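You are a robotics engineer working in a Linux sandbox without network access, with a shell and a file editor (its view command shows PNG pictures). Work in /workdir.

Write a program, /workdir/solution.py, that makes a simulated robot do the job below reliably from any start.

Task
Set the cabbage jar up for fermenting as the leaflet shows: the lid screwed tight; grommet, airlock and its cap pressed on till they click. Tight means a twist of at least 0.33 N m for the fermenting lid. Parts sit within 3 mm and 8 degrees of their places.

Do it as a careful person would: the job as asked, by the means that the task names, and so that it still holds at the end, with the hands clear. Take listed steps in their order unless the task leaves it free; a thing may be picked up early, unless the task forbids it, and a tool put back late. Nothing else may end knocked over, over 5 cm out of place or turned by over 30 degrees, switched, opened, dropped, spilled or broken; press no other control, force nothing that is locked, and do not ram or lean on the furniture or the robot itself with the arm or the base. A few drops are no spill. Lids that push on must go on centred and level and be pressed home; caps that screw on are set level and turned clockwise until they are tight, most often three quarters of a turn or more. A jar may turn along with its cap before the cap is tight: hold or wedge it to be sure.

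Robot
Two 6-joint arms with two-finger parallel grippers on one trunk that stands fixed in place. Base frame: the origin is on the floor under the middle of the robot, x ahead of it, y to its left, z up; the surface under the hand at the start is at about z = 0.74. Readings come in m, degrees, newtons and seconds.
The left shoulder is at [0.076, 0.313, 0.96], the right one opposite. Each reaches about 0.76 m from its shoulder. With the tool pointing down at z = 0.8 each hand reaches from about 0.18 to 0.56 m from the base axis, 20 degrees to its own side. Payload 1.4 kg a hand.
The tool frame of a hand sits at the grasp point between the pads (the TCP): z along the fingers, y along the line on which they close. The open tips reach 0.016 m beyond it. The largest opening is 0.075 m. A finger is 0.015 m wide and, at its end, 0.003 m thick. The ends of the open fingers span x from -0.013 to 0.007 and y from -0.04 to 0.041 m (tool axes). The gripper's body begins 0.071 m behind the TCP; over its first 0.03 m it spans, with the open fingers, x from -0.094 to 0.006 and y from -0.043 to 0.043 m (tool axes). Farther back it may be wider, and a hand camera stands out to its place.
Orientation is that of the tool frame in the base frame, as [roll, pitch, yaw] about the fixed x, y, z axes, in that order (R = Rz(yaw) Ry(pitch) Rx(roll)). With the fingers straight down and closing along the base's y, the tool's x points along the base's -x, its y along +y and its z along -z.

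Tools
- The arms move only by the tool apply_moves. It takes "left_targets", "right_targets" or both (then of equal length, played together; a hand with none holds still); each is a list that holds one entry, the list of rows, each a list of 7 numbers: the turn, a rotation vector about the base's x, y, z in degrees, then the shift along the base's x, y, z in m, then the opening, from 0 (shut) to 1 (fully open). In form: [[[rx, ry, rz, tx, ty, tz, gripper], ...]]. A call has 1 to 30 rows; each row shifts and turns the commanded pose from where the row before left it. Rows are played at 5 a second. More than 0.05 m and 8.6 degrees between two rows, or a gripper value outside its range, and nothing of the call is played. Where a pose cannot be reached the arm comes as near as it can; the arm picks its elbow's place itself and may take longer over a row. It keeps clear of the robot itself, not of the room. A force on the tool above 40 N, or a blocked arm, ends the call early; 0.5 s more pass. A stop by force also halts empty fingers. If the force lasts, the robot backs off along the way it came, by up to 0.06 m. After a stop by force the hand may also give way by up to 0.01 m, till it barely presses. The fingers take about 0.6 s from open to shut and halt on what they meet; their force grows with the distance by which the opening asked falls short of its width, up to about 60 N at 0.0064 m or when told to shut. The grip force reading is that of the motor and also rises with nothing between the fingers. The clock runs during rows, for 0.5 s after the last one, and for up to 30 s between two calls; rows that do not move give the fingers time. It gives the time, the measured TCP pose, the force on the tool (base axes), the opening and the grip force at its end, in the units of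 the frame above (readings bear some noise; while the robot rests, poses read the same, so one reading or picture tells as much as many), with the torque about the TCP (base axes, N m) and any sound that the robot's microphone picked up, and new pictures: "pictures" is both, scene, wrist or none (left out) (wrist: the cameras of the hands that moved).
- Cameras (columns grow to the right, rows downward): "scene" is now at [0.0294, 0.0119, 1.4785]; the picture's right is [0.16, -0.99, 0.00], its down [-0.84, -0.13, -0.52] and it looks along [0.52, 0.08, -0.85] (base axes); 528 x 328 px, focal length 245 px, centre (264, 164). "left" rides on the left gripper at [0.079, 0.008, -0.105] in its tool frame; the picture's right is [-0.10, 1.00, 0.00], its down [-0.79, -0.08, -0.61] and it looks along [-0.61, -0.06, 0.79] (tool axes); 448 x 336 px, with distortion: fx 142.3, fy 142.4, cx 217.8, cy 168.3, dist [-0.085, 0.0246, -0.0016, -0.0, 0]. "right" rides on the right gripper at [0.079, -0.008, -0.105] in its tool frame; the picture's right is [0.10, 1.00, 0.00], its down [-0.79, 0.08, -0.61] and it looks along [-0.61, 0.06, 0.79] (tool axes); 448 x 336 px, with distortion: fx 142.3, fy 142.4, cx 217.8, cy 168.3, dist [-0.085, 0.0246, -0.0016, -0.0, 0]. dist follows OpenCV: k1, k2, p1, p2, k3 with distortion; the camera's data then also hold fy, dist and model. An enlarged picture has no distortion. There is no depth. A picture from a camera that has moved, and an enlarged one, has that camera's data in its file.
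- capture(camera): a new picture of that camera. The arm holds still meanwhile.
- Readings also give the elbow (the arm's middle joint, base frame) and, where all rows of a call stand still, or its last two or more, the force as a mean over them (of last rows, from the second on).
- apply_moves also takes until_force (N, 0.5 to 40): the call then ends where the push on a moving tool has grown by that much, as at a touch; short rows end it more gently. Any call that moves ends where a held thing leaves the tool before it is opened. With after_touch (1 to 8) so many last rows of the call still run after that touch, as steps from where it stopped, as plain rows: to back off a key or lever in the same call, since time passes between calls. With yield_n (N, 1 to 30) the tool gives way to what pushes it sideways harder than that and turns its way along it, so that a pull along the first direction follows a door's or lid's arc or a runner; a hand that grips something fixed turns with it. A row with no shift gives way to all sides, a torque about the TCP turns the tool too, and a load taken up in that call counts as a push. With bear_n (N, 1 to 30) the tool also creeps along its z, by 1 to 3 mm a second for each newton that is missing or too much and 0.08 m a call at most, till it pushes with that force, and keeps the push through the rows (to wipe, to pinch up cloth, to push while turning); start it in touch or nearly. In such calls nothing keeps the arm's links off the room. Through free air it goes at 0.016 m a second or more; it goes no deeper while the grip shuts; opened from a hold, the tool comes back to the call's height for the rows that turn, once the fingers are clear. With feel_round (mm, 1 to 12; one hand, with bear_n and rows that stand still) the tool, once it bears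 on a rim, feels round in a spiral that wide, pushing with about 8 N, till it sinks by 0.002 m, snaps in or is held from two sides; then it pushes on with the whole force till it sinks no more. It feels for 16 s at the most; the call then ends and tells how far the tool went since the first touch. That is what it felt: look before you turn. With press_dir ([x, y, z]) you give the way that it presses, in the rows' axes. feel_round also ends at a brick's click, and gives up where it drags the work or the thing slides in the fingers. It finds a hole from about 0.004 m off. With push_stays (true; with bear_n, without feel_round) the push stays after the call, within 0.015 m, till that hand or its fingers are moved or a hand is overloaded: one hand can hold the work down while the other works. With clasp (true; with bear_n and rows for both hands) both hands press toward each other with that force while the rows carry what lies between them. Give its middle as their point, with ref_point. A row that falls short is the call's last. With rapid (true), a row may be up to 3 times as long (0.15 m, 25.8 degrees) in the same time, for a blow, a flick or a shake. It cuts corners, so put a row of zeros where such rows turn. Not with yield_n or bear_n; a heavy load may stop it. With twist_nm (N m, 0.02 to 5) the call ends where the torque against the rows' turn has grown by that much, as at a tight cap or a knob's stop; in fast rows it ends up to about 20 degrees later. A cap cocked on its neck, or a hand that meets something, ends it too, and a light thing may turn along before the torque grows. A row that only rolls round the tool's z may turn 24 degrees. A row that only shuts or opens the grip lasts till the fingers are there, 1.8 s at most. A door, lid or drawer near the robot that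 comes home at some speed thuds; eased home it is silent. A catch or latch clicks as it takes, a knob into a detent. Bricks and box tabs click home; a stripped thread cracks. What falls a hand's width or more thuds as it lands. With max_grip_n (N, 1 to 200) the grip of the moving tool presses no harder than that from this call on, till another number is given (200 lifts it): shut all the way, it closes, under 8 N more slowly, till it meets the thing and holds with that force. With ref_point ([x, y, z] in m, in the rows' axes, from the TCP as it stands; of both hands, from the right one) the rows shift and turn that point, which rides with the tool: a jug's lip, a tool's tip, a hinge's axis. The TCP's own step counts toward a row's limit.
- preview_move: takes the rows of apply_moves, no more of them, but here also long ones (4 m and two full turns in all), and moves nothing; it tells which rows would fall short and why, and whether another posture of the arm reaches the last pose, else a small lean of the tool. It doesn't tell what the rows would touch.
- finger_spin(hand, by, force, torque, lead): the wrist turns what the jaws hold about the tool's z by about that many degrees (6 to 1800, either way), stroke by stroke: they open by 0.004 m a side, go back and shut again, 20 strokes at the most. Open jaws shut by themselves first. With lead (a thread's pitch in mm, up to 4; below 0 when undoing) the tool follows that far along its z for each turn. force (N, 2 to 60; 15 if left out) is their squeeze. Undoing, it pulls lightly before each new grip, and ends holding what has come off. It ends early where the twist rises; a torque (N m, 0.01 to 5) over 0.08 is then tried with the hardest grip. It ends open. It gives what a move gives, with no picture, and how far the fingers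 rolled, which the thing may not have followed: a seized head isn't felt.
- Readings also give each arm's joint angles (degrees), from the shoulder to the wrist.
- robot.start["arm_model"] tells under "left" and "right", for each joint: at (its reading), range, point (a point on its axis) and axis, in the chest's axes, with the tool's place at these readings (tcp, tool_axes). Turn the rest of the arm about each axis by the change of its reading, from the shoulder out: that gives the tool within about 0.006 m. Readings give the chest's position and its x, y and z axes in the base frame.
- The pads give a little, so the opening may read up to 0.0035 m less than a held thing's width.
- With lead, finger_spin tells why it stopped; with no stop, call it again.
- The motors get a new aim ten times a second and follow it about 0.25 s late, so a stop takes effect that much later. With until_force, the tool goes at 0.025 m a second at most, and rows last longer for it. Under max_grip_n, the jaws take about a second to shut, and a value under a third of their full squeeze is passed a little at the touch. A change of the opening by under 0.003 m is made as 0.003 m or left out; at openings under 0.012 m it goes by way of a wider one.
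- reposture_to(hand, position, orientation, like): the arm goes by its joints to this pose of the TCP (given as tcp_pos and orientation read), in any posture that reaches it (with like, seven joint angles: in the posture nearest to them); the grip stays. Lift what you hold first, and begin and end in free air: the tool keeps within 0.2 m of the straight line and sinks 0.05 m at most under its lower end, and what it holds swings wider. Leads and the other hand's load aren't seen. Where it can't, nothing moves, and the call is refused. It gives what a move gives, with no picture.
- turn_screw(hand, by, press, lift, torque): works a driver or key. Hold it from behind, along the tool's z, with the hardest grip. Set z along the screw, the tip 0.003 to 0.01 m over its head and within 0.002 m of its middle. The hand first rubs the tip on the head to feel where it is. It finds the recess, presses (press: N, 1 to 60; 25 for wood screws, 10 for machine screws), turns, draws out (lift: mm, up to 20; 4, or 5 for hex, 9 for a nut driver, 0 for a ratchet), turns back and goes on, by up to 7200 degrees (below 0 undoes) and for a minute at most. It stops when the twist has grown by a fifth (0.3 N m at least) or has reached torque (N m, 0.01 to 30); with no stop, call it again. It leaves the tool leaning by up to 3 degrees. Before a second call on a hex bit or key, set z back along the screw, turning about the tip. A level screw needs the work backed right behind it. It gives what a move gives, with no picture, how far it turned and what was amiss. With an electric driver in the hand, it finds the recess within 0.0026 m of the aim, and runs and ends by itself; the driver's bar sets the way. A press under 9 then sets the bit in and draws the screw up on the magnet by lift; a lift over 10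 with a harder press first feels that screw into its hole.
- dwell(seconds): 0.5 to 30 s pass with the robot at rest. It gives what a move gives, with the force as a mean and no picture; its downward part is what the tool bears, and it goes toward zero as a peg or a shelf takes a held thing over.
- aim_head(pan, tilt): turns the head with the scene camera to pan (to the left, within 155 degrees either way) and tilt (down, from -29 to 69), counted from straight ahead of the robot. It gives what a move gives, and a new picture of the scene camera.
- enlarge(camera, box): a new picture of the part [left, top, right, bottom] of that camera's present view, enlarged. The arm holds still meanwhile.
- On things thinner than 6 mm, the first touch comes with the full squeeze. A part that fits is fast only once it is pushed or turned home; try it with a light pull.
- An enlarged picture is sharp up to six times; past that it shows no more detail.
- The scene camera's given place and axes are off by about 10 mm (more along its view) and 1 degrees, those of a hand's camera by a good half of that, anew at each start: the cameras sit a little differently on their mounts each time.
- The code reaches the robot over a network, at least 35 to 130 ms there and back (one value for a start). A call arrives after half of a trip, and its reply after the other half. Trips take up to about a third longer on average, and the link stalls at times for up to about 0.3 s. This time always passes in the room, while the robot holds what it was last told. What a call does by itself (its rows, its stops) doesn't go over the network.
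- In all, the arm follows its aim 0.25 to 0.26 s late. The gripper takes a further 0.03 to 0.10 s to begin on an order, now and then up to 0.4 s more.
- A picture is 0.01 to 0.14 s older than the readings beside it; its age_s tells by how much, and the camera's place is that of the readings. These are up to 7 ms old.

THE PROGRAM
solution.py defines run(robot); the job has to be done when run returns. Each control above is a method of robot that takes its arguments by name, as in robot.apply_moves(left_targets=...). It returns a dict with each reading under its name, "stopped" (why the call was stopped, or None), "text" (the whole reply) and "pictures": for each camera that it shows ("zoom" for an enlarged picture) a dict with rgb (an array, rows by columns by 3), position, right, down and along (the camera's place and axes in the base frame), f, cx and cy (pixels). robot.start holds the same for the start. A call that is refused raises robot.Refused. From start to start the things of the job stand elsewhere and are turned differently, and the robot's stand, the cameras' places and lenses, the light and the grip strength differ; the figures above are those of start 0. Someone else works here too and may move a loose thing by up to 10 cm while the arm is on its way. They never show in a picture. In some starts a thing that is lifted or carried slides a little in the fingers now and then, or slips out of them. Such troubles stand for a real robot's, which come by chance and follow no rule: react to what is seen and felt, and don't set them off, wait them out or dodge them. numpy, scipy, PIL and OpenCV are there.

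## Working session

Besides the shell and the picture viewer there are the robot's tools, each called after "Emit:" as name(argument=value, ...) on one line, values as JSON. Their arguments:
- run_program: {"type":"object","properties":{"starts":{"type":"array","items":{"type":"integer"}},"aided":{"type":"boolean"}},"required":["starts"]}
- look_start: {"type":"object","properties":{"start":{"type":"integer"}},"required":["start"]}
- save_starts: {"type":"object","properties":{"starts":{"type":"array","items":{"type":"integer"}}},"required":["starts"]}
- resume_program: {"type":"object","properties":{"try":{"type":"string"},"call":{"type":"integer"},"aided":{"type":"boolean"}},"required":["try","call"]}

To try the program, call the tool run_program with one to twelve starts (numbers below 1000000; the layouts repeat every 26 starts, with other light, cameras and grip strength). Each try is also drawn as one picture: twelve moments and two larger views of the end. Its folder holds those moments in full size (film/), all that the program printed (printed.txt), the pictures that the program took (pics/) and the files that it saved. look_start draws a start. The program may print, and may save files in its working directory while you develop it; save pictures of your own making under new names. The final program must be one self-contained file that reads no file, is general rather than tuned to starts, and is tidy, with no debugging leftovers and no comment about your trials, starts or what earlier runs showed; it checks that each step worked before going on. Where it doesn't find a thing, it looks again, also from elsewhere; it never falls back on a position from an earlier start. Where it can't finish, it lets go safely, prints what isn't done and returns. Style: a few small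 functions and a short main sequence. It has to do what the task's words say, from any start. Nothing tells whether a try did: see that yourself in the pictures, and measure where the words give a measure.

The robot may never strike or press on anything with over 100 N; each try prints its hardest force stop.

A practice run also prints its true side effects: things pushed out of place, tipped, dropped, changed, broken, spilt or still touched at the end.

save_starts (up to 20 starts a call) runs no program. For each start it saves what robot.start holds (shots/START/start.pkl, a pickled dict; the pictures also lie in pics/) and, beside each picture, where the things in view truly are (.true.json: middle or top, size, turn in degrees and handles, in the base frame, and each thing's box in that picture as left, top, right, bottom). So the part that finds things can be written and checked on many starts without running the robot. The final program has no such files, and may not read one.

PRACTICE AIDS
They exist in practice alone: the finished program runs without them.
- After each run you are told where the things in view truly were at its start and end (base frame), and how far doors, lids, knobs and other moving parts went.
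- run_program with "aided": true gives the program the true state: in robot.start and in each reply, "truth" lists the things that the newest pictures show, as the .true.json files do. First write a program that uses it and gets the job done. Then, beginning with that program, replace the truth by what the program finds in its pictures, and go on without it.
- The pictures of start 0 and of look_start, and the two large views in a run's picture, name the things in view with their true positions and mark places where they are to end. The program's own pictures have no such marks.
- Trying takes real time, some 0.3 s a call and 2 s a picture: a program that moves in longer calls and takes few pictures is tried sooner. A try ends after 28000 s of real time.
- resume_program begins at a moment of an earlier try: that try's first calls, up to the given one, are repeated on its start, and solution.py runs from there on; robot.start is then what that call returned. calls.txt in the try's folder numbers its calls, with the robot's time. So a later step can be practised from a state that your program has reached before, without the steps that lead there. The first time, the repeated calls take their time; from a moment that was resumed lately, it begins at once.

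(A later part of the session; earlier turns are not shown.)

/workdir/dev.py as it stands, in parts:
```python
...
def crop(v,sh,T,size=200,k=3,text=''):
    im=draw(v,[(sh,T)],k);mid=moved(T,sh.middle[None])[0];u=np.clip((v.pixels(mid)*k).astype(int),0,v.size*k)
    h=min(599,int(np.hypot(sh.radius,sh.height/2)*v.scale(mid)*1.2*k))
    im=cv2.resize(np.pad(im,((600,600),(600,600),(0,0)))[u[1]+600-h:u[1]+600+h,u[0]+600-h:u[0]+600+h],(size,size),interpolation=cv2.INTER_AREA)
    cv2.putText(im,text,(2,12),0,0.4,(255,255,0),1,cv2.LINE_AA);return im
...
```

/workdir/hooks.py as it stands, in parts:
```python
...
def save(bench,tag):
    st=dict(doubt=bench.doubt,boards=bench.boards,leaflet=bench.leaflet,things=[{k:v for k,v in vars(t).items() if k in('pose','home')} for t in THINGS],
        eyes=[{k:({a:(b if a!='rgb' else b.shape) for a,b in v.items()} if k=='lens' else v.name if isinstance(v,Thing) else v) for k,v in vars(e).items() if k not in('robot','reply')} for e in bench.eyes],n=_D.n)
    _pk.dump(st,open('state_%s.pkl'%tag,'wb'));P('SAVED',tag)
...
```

Emit:
run_program(starts=[122,123,124,125,126,127,128,129,130,131])

```text
start 122: the program ran to its end; ended at 1038 s after 662 calls; force stops 0; side effects: none; picture: runs/049_start122/film.png
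truly, at the start (base frame, m): cabbage jar middle [0.482, 0.045, 0.811], turned -90.0 degrees; press disc middle [0.457, 0.167, 0.768], turned 142.0 degrees; stoneware weight middle [0.55, 0.146, 0.764], turned 24.0 degrees; sealing ring middle [0.447, 0.26, 0.76], turned -90.0 degrees; airlock float middle [0.508, -0.134, 0.766], turned -87.0 degrees; fermenting lid middle [0.552, 0.26, 0.766], turned -90.0 degrees; rubber grommet middle [0.619, -0.191, 0.751], turned 178.0 degrees; airlock body middle [0.572, -0.046, 0.766], turned 158.0 degrees; airlock cap middle [0.428, -0.16, 0.756], turned 2.0 degrees; black hose plug middle [0.438, 0.533, 0.756], turned -37.0 degrees; black hose plug middle [0.438, 0.571, 0.756], turned 36.0 degrees; airlock board middle [0.502, -0.12, 0.753], turned -90.0 degrees; yellow hose plug middle [0.438, 0.609, 0.756], turned -13.0 degrees; yellow hose plug middle [0.438, 0.647, 0.756], turned 13.0 degrees; black hose middle [0.542, 0.552, 0.753]; green hose plug middle [0.438, -0.413, 0.756], turned 10.0 degrees
truly, at the end (base frame, m): cabbage jar middle [0.256, -0.001, 0.811], turned -121.0 degrees; press disc middle [0.256, 0.0, 0.86], turned 94.0 degrees; stoneware weight middle [0.256, 0.0, 0.86], turned -19.0 degrees; sealing ring middle [0.256, -0.001, 0.881], turned 158.0 degrees; airlock float middle [0.256, 0.001, 0.959], turned -45.0 degrees; fermenting lid middle [0.256, -0.001, 0.886], turned 178.0 degrees; rubber grommet middle [0.256, -0.001, 0.905], turned -145.0 degrees; airlock body middle [0.256, -0.001, 0.94], turned 45.0 degrees; airlock cap middle [0.256, -0.001, 0.978], turned 44.0 degrees; green hose plug middle [0.438, -0.413, 0.756], turned 10.0 degrees; green hose plug middle [0.438, -0.451, 0.756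], turned -15.0 degrees; red hose plug middle [0.438, -0.491, 0.756], turned 5.0 degrees; red hose plug middle [0.438, -0.529, 0.756], turned -19.0 degrees; black hose plug middle [0.438, 0.533, 0.756], turned -37.0 degrees; yellow hose plug middle [0.438, 0.609, 0.756], turned -13.0 degrees; yellow hose plug middle [0.438, 0.647, 0.756], turned 13.0 degrees

start 123: the program ran to its end; ended at 1370 s after 783 calls; force stops 0; side effects: none; picture: runs/049_start123/film.png
truly, at the start (base frame, m): cabbage jar middle [0.425, 0.144, 0.811], turned 114.0 degrees; press disc middle [0.38, 0.276, 0.765], turned 166.0 degrees; stoneware weight middle [0.557, 0.275, 0.764], turned -90.0 degrees; sealing ring middle [0.447, 0.36, 0.76], turned -90.0 degrees; airlock float middle [0.608, -0.109, 0.758], turned -4.0 degrees; fermenting lid middle [0.545, 0.402, 0.766], turned 74.0 degrees; rubber grommet middle [0.601, -0.029, 0.759], turned 57.0 degrees; airlock body middle [0.579, 0.035, 0.766], turned 170.0 degrees; airlock cap middle [0.463, -0.016, 0.756], turned 0.0 degrees; red hose plug middle [0.438, -0.429, 0.756], turned -19.0 degrees; red hose plug middle [0.438, -0.391, 0.756], turned 5.0 degrees; green hose plug middle [0.438, -0.351, 0.756], turned -15.0 degrees; green hose plug middle [0.438, -0.313, 0.756], turned 10.0 degrees; black hose plug middle [0.438, 0.633, 0.756], turned -37.0 degrees; black hose plug middle [0.438, 0.671, 0.756], turned 36.0 degrees; long hose board middle [0.552, -0.41, 0.744], turned -90.0 degrees
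truly, at the end (base frame, m): cabbage jar middle [0.271, -0.008, 0.811], turned 83.0 degrees; press disc middle [0.271, -0.008, 0.86], turned 110.0 degrees; sealing ring middle [0.271, -0.008, 0.881], turned 146.0 degrees; airlock float middle [0.272, -0.007, 0.959], turned 22.0 degrees; fermenting lid middle [0.271, -0.008, 0.886], turned -30.0 degrees; rubber grommet middle [0.271, -0.008, 0.905], turned 52.0 degrees; airlock body middle [0.271, -0.008, 0.94], turned 116.0 degrees; airlock cap middle [0.271, -0.008, 0.978], turned -15.0 degrees; red hose plug middle [0.438, -0.429, 0.756], turned -19.0 degrees; red hose plug middle [0.438, -0.391, 0.756], turned 5.0 degrees; green hose plug middle [0.438, -0.351, 0.756], turned -15.0 degrees; green hose plug middle [0.438, -0.313, 0.756], turned 10.0 degrees; jar weight board middle [0.502, 0.32, 0.748], turned -90.0 degrees; long hose board middle [0.552, -0.41, 0.744], turned -90.0 degrees; black hose plug middle [0.438, 0.671, 0.756], turned 36.0 degrees; red hose middle [0.576, -0.411, 0.752]
grommet: the grommet is not where it was

start 124: the program ran to its end; ended at 1366 s after 817 calls; force stops 0; side effects: none; picture: runs/049_start124/film.png
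truly, at the start (base frame, m): cabbage jar middle [0.541, 0.026, 0.811], turned -179.0 degrees; press disc middle [0.382, 0.168, 0.765], turned 129.0 degrees; stoneware weight middle [0.524, 0.172, 0.764], turned -104.0 degrees; sealing ring middle [0.447, 0.26, 0.76], turned -90.0 degrees; airlock float middle [0.553, -0.1, 0.766], turned 171.0 degrees; fermenting lid middle [0.542, 0.289, 0.766], turned -110.0 degrees; rubber grommet middle [0.494, -0.086, 0.759], turned -70.0 degrees; airlock body middle [0.366, -0.109, 0.758], turned -105.0 degrees; airlock cap middle [0.502, -0.183, 0.756], turned -179.0 degrees; black hose plug middle [0.438, 0.533, 0.756], turned -37.0 degrees; black hose plug middle [0.438, 0.571, 0.756], turned 36.0 degrees; airlock board middle [0.502, -0.12, 0.753], turned -90.0 degrees; yellow hose plug middle [0.438, 0.609, 0.756], turned -13.0 degrees; yellow hose plug middle [0.438, 0.647, 0.756], turned 13.0 degrees; black hose middle [0.542, 0.552, 0.753]; green hose plug middle [0.438, -0.413, 0.756], turned 10.0 degrees
truly, at the end (base frame, m): cabbage jar middle [0.262, 0.014, 0.811], turned 128.0 degrees; press disc middle [0.262, 0.014, 0.86], turned 79.0 degrees; stoneware weight middle [0.262, 0.014, 0.86], turned 180.0 degrees; sealing ring middle [0.261, 0.014, 0.881], turned -91.0 degrees; airlock float middle [0.261, 0.014, 0.959], turned -155.0 degrees; fermenting lid middle [0.262, 0.014, 0.886], turned 178.0 degrees; rubber grommet middle [0.262, 0.014, 0.905], turned -21.0 degrees; airlock body middle [0.262, 0.014, 0.94], turned 169.0 degrees; airlock cap middle [0.262, 0.014, 0.978], turned -155.0 degrees; green hose plug middle [0.438, -0.413, 0.756], turned 10.0 degrees; green hose plug middle [0.438, -0.451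, 0.756], turned -15.0 degrees; red hose plug middle [0.438, -0.491, 0.756], turned 5.0 degrees; red hose plug middle [0.438, -0.529, 0.756], turned -19.0 degrees; black hose plug middle [0.438, 0.533, 0.756], turned -37.0 degrees; black hose plug middle [0.438, 0.571, 0.756], turned 36.0 degrees; yellow hose plug middle [0.438, 0.609, 0.756], turned -13.0 degrees
airlock float: the airlock float is not where it was

start 125: the program ran to its end; ended at 1318 s after 751 calls; force stops 0; side effects: none; picture: runs/049_start125/film.png
truly, at the start (base frame, m): cabbage jar middle [0.541, 0.084, 0.811], turned -84.0 degrees; press disc middle [0.447, 0.225, 0.768], turned -90.0 degrees; stoneware weight middle [0.529, 0.193, 0.764], turned 45.0 degrees; sealing ring middle [0.447, 0.31, 0.76], turned -90.0 degrees; airlock float middle [0.399, -0.076, 0.766], turned -179.0 degrees; fermenting lid middle [0.567, 0.326, 0.766], turned -66.0 degrees; rubber grommet middle [0.527, -0.106, 0.759], turned -163.0 degrees; airlock body middle [0.591, -0.097, 0.766], turned 164.0 degrees; airlock cap middle [0.383, -0.005, 0.752], turned 8.0 degrees; airlock board middle [0.502, -0.07, 0.753], turned -90.0 degrees; green hose plug middle [0.438, -0.363, 0.756], turned 10.0 degrees; jar weight board middle [0.502, 0.27, 0.748], turned -90.0 degrees; green hose plug middle [0.438, -0.401, 0.756], turned -15.0 degrees; red hose plug middle [0.438, -0.441, 0.756], turned 5.0 degrees; red hose plug middle [0.438, -0.479, 0.756], turned -19.0 degrees; green hose middle [0.576, -0.381, 0.752]
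truly, at the end (base frame, m): cabbage jar middle [0.25, -0.002, 0.811], turned -116.0 degrees; press disc middle [0.251, -0.001, 0.86], turned -140.0 degrees; stoneware weight middle [0.251, -0.001, 0.86], turned -13.0 degrees; sealing ring middle [0.25, -0.002, 0.881], turned -76.0 degrees; airlock float middle [0.25, 0.0, 0.959], turned -151.0 degrees; fermenting lid middle [0.25, -0.002, 0.886], turned -139.0 degrees; rubber grommet middle [0.25, -0.002, 0.905], turned -118.0 degrees; airlock body middle [0.25, -0.002, 0.94], turned -109.0 degrees; airlock cap middle [0.25, -0.002, 0.978], turned 1.0 degrees; green hose plug middle [0.438, -0.401, 0.756], turned -15.0 degrees; red hose plug middle [0.438, -0.441, 0.756], turned 5.0 degrees; green hose plug middle [0.438, -0.363, 0.756], turned 10.0 degrees; red hose plug middle [0.438, -0.479, 0.756], turned -19.0 degrees; black hose plug middle [0.438, 0.583, 0.756], turned -37.0 degrees; black hose plug middle [0.438, 0.621, 0.756], turned 36.0 degrees; jar weight board middle [0.502, 0.27, 0.748], turned -90.0 degrees

start 126: the program ran to its end; ended at 1288 s after 731 calls; force stops 0; side effects: none; picture: runs/049_start126/film.png
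truly, at the start (base frame, m): cabbage jar middle [0.47, -0.014, 0.811], turned 171.0 degrees; press disc middle [0.497, 0.125, 0.768], turned -90.0 degrees; stoneware weight middle [0.631, 0.071, 0.762], turned -162.0 degrees; sealing ring middle [0.497, 0.21, 0.76], turned -90.0 degrees; airlock float middle [0.434, -0.122, 0.758], turned 160.0 degrees; fermenting lid middle [0.593, 0.173, 0.766], turned -93.0 degrees; rubber grommet middle [0.488, -0.107, 0.759], turned 52.0 degrees; airlock body middle [0.626, -0.238, 0.766], turned -62.0 degrees; airlock cap middle [0.524, -0.24, 0.756], turned 49.0 degrees; black hose plug middle [0.488, 0.483, 0.756], turned -37.0 degrees; black hose plug middle [0.488, 0.521, 0.756], turned 36.0 degrees; yellow hose plug middle [0.488, 0.559, 0.756], turned -13.0 degrees; yellow hose plug middle [0.488, 0.597, 0.756], turned 13.0 degrees; airlock board middle [0.552, -0.17, 0.753], turned -90.0 degrees; black hose middle [0.592, 0.502, 0.753]; short hose board middle [0.602, 0.54, 0.744], turned -90.0 degrees
truly, at the end (base frame, m): cabbage jar middle [0.255, -0.014, 0.811], turned -163.0 degrees; press disc middle [0.255, -0.012, 0.86], turned -124.0 degrees; stoneware weight middle [0.255, -0.012, 0.86], turned -62.0 degrees; sealing ring middle [0.255, -0.013, 0.881], turned -60.0 degrees; airlock float middle [0.256, -0.014, 0.959], turned -160.0 degrees; fermenting lid middle [0.255, -0.014, 0.886], turned -161.0 degrees; rubber grommet middle [0.255, -0.014, 0.905], turned 45.0 degrees; airlock body middle [0.255, -0.014, 0.94], turned -94.0 degrees; airlock cap middle [0.255, -0.014, 0.978], turned 105.0 degrees; green hose plug middle [0.488, -0.463, 0.756], turned 10.0 degrees; green hose plug middle [0.488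, -0.501, 0.756], turned -15.0 degrees; black hose plug middle [0.488, 0.483, 0.756], turned -37.0 degrees; red hose plug middle [0.488, -0.541, 0.756], turned 5.0 degrees; black hose plug middle [0.488, 0.521, 0.756], turned 36.0 degrees; yellow hose plug middle [0.488, 0.559, 0.756], turned -13.0 degrees; red hose plug middle [0.488, -0.579, 0.756], turned -19.0 degrees
weight: the weight is not where it was

start 127: the program ran to its end; ended at 1133 s after 700 calls; force stops 0; side effects: none; picture: runs/049_start127/film.png
truly, at the start (base frame, m): cabbage jar middle [0.434, 0.054, 0.811], turned 101.0 degrees; press disc middle [0.436, 0.169, 0.768], turned -87.0 degrees; stoneware weight middle [0.563, 0.172, 0.764], turned -83.0 degrees; sealing ring middle [0.431, 0.254, 0.76], turned -87.0 degrees; airlock float middle [0.55, -0.082, 0.766], turned -160.0 degrees; fermenting lid middle [0.557, 0.326, 0.763], turned 78.0 degrees; rubber grommet middle [0.504, -0.145, 0.759], turned 120.0 degrees; airlock body middle [0.578, -0.131, 0.765], turned 57.0 degrees; airlock cap middle [0.394, -0.146, 0.755], turned 64.0 degrees; black hose plug middle [0.438, 0.533, 0.756], turned -37.0 degrees; black hose plug middle [0.438, 0.571, 0.756], turned 36.0 degrees; airlock board middle [0.502, -0.12, 0.753], turned -90.0 degrees; yellow hose plug middle [0.438, 0.609, 0.756], turned -13.0 degrees; yellow hose plug middle [0.438, 0.647, 0.756], turned 13.0 degrees; green hose plug middle [0.438, -0.413, 0.756], turned 10.0 degrees; black hose middle [0.542, 0.552, 0.753]
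truly, at the end (base frame, m): cabbage jar middle [0.262, -0.008, 0.811], turned 71.0 degrees; press disc middle [0.263, -0.006, 0.86], turned -134.0 degrees; stoneware weight middle [0.263, -0.007, 0.86], turned -149.0 degrees; sealing ring middle [0.262, -0.008, 0.881], turned -65.0 degrees; airlock float middle [0.261, -0.008, 0.959], turned -140.0 degrees; fermenting lid middle [0.262, -0.008, 0.886], turned 8.0 degrees; rubber grommet middle [0.262, -0.008, 0.905], turned 164.0 degrees; airlock body middle [0.262, -0.008, 0.94], turned -76.0 degrees; airlock cap middle [0.262, -0.008, 0.978], turned 25.0 degrees; green hose plug middle [0.438, -0.413, 0.756], turned 10.0 degrees; green hose plug middle [0.438, -0.451, 0.756], turned -15.0 degrees; red hose plug middle [0.438, -0.491, 0.756], turned 5.0 degrees; red hose plug middle [0.438, -0.529, 0.756], turned -19.0 degrees; black hose plug middle [0.438, 0.533, 0.756], turned -37.0 degrees; yellow hose plug middle [0.438, 0.609, 0.756], turned -13.0 degrees; yellow hose plug middle [0.438, 0.647, 0.756], turned 13.0 degrees

start 128: the program ran to its end; ended at 1684 s after 917 calls; force stops 0; side effects: none; picture: runs/049_start128/film.png
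truly, at the start (base frame, m): cabbage jar middle [0.433, 0.133, 0.811], turned -94.0 degrees; press disc middle [0.492, 0.266, 0.768], turned -111.0 degrees; stoneware weight middle [0.587, 0.247, 0.764], turned 127.0 degrees; sealing ring middle [0.447, 0.36, 0.76], turned -90.0 degrees; airlock float middle [0.639, -0.106, 0.752], turned 53.0 degrees; fermenting lid middle [0.559, 0.424, 0.763], turned 60.0 degrees; rubber grommet middle [0.601, 0.071, 0.752], turned -146.0 degrees; airlock body middle [0.413, 0.019, 0.766], turned 36.0 degrees; airlock cap middle [0.423, -0.073, 0.756], turned -7.0 degrees; black hose plug middle [0.438, 0.633, 0.756], turned -37.0 degrees; airlock board middle [0.506, -0.02, 0.753], turned -90.0 degrees; black hose plug middle [0.438, 0.671, 0.756], turned 36.0 degrees; green hose plug middle [0.438, -0.313, 0.756], turned 10.0 degrees; yellow hose plug middle [0.438, 0.709, 0.756], turned -13.0 degrees; green hose plug middle [0.438, -0.351, 0.756], turned -15.0 degrees; jar weight board middle [0.502, 0.32, 0.748], turned -90.0 degrees
truly, at the end (base frame, m): cabbage jar middle [0.246, -0.011, 0.811], turned -127.0 degrees; press disc middle [0.246, -0.009, 0.86], turned -160.0 degrees; sealing ring middle [0.245, -0.011, 0.881], turned 141.0 degrees; airlock float middle [0.247, -0.011, 0.959], turned -44.0 degrees; fermenting lid middle [0.246, -0.011, 0.886], turned -29.0 degrees; rubber grommet middle [0.246, -0.011, 0.905], turned -123.0 degrees; airlock body middle [0.246, -0.011, 0.94], turned -119.0 degrees; airlock cap middle [0.246, -0.011, 0.978], turned 24.0 degrees; red hose plug middle [0.438, -0.391, 0.756], turned 5.0 degrees; red hose plug middle [0.438, -0.429, 0.756], turned -19.0 degrees; green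 hose plug middle [0.438, -0.351, 0.756], turned -15.0 degrees; green hose plug middle [0.438, -0.313, 0.756], turned 10.0 degrees; jar weight board middle [0.502, 0.32, 0.748], turned -90.0 degrees; long hose board middle [0.552, -0.41, 0.744], turned -90.0 degrees; red hose middle [0.576, -0.411, 0.752]; black hose plug middle [0.438, 0.671, 0.756], turned 36.0 degrees
airlock float: no hand can get there

start 129: the program ran to its end; ended at 1367 s after 812 calls; force stops 0; side effects: none; picture: runs/049_start129/film.png
truly, at the start (base frame, m): cabbage jar middle [0.419, -0.003, 0.811], turned -113.0 degrees; press disc middle [0.422, 0.118, 0.768], turned 17.0 degrees; stoneware weight middle [0.546, 0.077, 0.763], turned 0.0 degrees; sealing ring middle [0.447, 0.21, 0.76], turned -90.0 degrees; airlock float middle [0.581, -0.207, 0.766], turned 18.0 degrees; fermenting lid middle [0.584, 0.249, 0.764], turned 5.0 degrees; rubber grommet middle [0.387, -0.101, 0.751], turned 98.0 degrees; airlock body middle [0.577, -0.134, 0.766], turned -134.0 degrees; airlock cap middle [0.399, -0.257, 0.752], turned -154.0 degrees; black hose plug middle [0.438, 0.483, 0.756], turned -37.0 degrees; black hose plug middle [0.438, 0.521, 0.756], turned 36.0 degrees; yellow hose plug middle [0.438, 0.559, 0.756], turned -13.0 degrees; yellow hose plug middle [0.438, 0.597, 0.756], turned 13.0 degrees; green hose plug middle [0.438, -0.501, 0.756], turned -15.0 degrees; green hose plug middle [0.438, -0.463, 0.756], turned 10.0 degrees; red hose plug middle [0.438, -0.541, 0.756], turned 5.0 degrees
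truly, at the end (base frame, m): cabbage jar middle [0.244, -0.007, 0.811], turned -101.0 degrees; press disc middle [0.244, -0.008, 0.86], turned -12.0 degrees; stoneware weight middle [0.244, -0.008, 0.86], turned -38.0 degrees; sealing ring middle [0.244, -0.007, 0.881], turned -84.0 degrees; airlock float middle [0.243, -0.007, 0.959], turned 65.0 degrees; fermenting lid middle [0.244, -0.007, 0.886], turned -61.0 degrees; rubber grommet middle [0.244, -0.007, 0.905], turned 152.0 degrees; airlock body middle [0.244, -0.007, 0.94], turned -90.0 degrees; airlock cap middle [0.244, -0.007, 0.978], turned -150.0 degrees; black hose plug middle [0.438, 0.483, 0.756], turned -37.0 degrees; green hose plug middle [0.438, -0.463, 0.756], turned 10.0 degrees; black hose plug middle [0.438, 0.521, 0.756], turned 36.0 degrees; green hose plug middle [0.438, -0.501, 0.756], turned -15.0 degrees; red hose plug middle [0.438, -0.541, 0.756], turned 5.0 degrees; yellow hose plug middle [0.438, 0.559, 0.756], turned -13.0 degrees; red hose plug middle [0.438, -0.579, 0.756], turned -19.0 degrees
airlock body: no hand can get there

start 130: the program ran to its end; ended at 1049 s after 677 calls; force stops 0; side effects: none; picture: runs/049_start130/film.png
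truly, at the start (base frame, m): cabbage jar middle [0.425, 0.108, 0.811], turned 18.0 degrees; press disc middle [0.42, 0.219, 0.768], turned 166.0 degrees; stoneware weight middle [0.543, 0.213, 0.764], turned -166.0 degrees; sealing ring middle [0.447, 0.31, 0.76], turned -90.0 degrees; airlock float middle [0.504, 0.02, 0.758], turned 168.0 degrees; fermenting lid middle [0.552, 0.31, 0.766], turned -90.0 degrees; rubber grommet middle [0.56, -0.066, 0.759], turned -40.0 degrees; airlock body middle [0.401, -0.137, 0.765], turned -102.0 degrees; airlock cap middle [0.445, -0.037, 0.756], turned 62.0 degrees; red hose plug middle [0.438, -0.441, 0.756], turned 5.0 degrees; green hose plug middle [0.438, -0.401, 0.756], turned -15.0 degrees; red hose plug middle [0.438, -0.479, 0.756], turned -19.0 degrees; green hose plug middle [0.438, -0.363, 0.756], turned 10.0 degrees; black hose plug middle [0.438, 0.583, 0.756], turned -37.0 degrees; black hose plug middle [0.438, 0.621, 0.756], turned 36.0 degrees; yellow hose plug middle [0.438, 0.659, 0.756], turned -13.0 degrees
truly, at the end (base frame, m): cabbage jar middle [0.254, -0.015, 0.811], turned 0.0 degrees; press disc middle [0.253, -0.017, 0.86], turned 128.0 degrees; sealing ring middle [0.254, -0.014, 0.881], turned 151.0 degrees; airlock float middle [0.255, -0.016, 0.959], turned 145.0 degrees; fermenting lid middle [0.254, -0.015, 0.886], turned -178.0 degrees; rubber grommet middle [0.254, -0.015, 0.905], turned -24.0 degrees; airlock body middle [0.254, -0.015, 0.94], turned -61.0 degrees; airlock cap middle [0.254, -0.015, 0.978], turned 61.0 degrees; green hose plug middle [0.438, -0.401, 0.756], turned -15.0 degrees; red hose plug middle [0.438, -0.441, 0.756], turned 5.0 degrees; green hose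 plug middle [0.438, -0.363, 0.756], turned 10.0 degrees; red hose plug middle [0.438, -0.479, 0.756], turned -19.0 degrees; black hose plug middle [0.438, 0.583, 0.756], turned -37.0 degrees; jar weight board middle [0.502, 0.27, 0.748], turned -90.0 degrees; long hose board middle [0.552, -0.46, 0.744], turned -90.0 degrees; green hose middle [0.576, -0.381, 0.752]
lid: the lid is not where it was

start 131: the program ran to its end; ended at 1327 s after 883 calls; force stops 0; side effects: none; picture: runs/049_start131/film.png
truly, at the start (base frame, m): cabbage jar middle [0.446, 0.048, 0.811], turned 17.0 degrees; press disc middle [0.39, 0.163, 0.767], turned -76.0 degrees; stoneware weight middle [0.556, 0.151, 0.764], turned -73.0 degrees; sealing ring middle [0.447, 0.26, 0.76], turned -90.0 degrees; airlock float middle [0.404, -0.1, 0.766], turned 53.0 degrees; fermenting lid middle [0.56, 0.309, 0.766], turned -73.0 degrees; rubber grommet middle [0.582, -0.147, 0.759], turned -54.0 degrees; airlock body middle [0.483, -0.216, 0.757], turned -91.0 degrees; airlock cap middle [0.462, -0.155, 0.756], turned -90.0 degrees; airlock board middle [0.502, -0.12, 0.753], turned -90.0 degrees; jar weight board middle [0.502, 0.22, 0.748], turned -90.0 degrees; green hose plug middle [0.438, -0.413, 0.756], turned 10.0 degrees; green hose plug middle [0.438, -0.451, 0.756], turned -15.0 degrees
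truly, at the end (base frame, m): cabbage jar middle [0.267, -0.005, 0.811], turned -17.0 degrees; press disc middle [0.267, -0.006, 0.86], turned -112.0 degrees; stoneware weight middle [0.267, -0.006, 0.86], turned -137.0 degrees; sealing ring middle [0.267, -0.006, 0.881], turned -63.0 degrees; airlock float middle [0.268, -0.004, 0.959], turned 62.0 degrees; fermenting lid middle [0.267, -0.005, 0.886], turned -138.0 degrees; rubber grommet middle [0.267, -0.005, 0.905], turned -13.0 degrees; airlock body middle [0.267, -0.005, 0.94], turned -105.0 degrees; airlock cap middle [0.267, -0.005, 0.978], turned -58.0 degrees; green hose plug middle [0.438, -0.413, 0.756], turned 10.0 degrees; green hose plug middle [0.438, -0.451, 0.756], turned -15.0 degrees; red hose plug middle [0.438, -0.491, 0.756], turned 5.0 degrees; black hose plug middle [0.438, 0.533, 0.756], turned -37.0 degrees; red hose plug middle [0.438, -0.529, 0.756], turned -19.0 degrees; black hose plug middle [0.438, 0.571, 0.756], turned 36.0 degrees; yellow hose plug middle [0.438, 0.609, 0.756], turned -13.0 degrees
```

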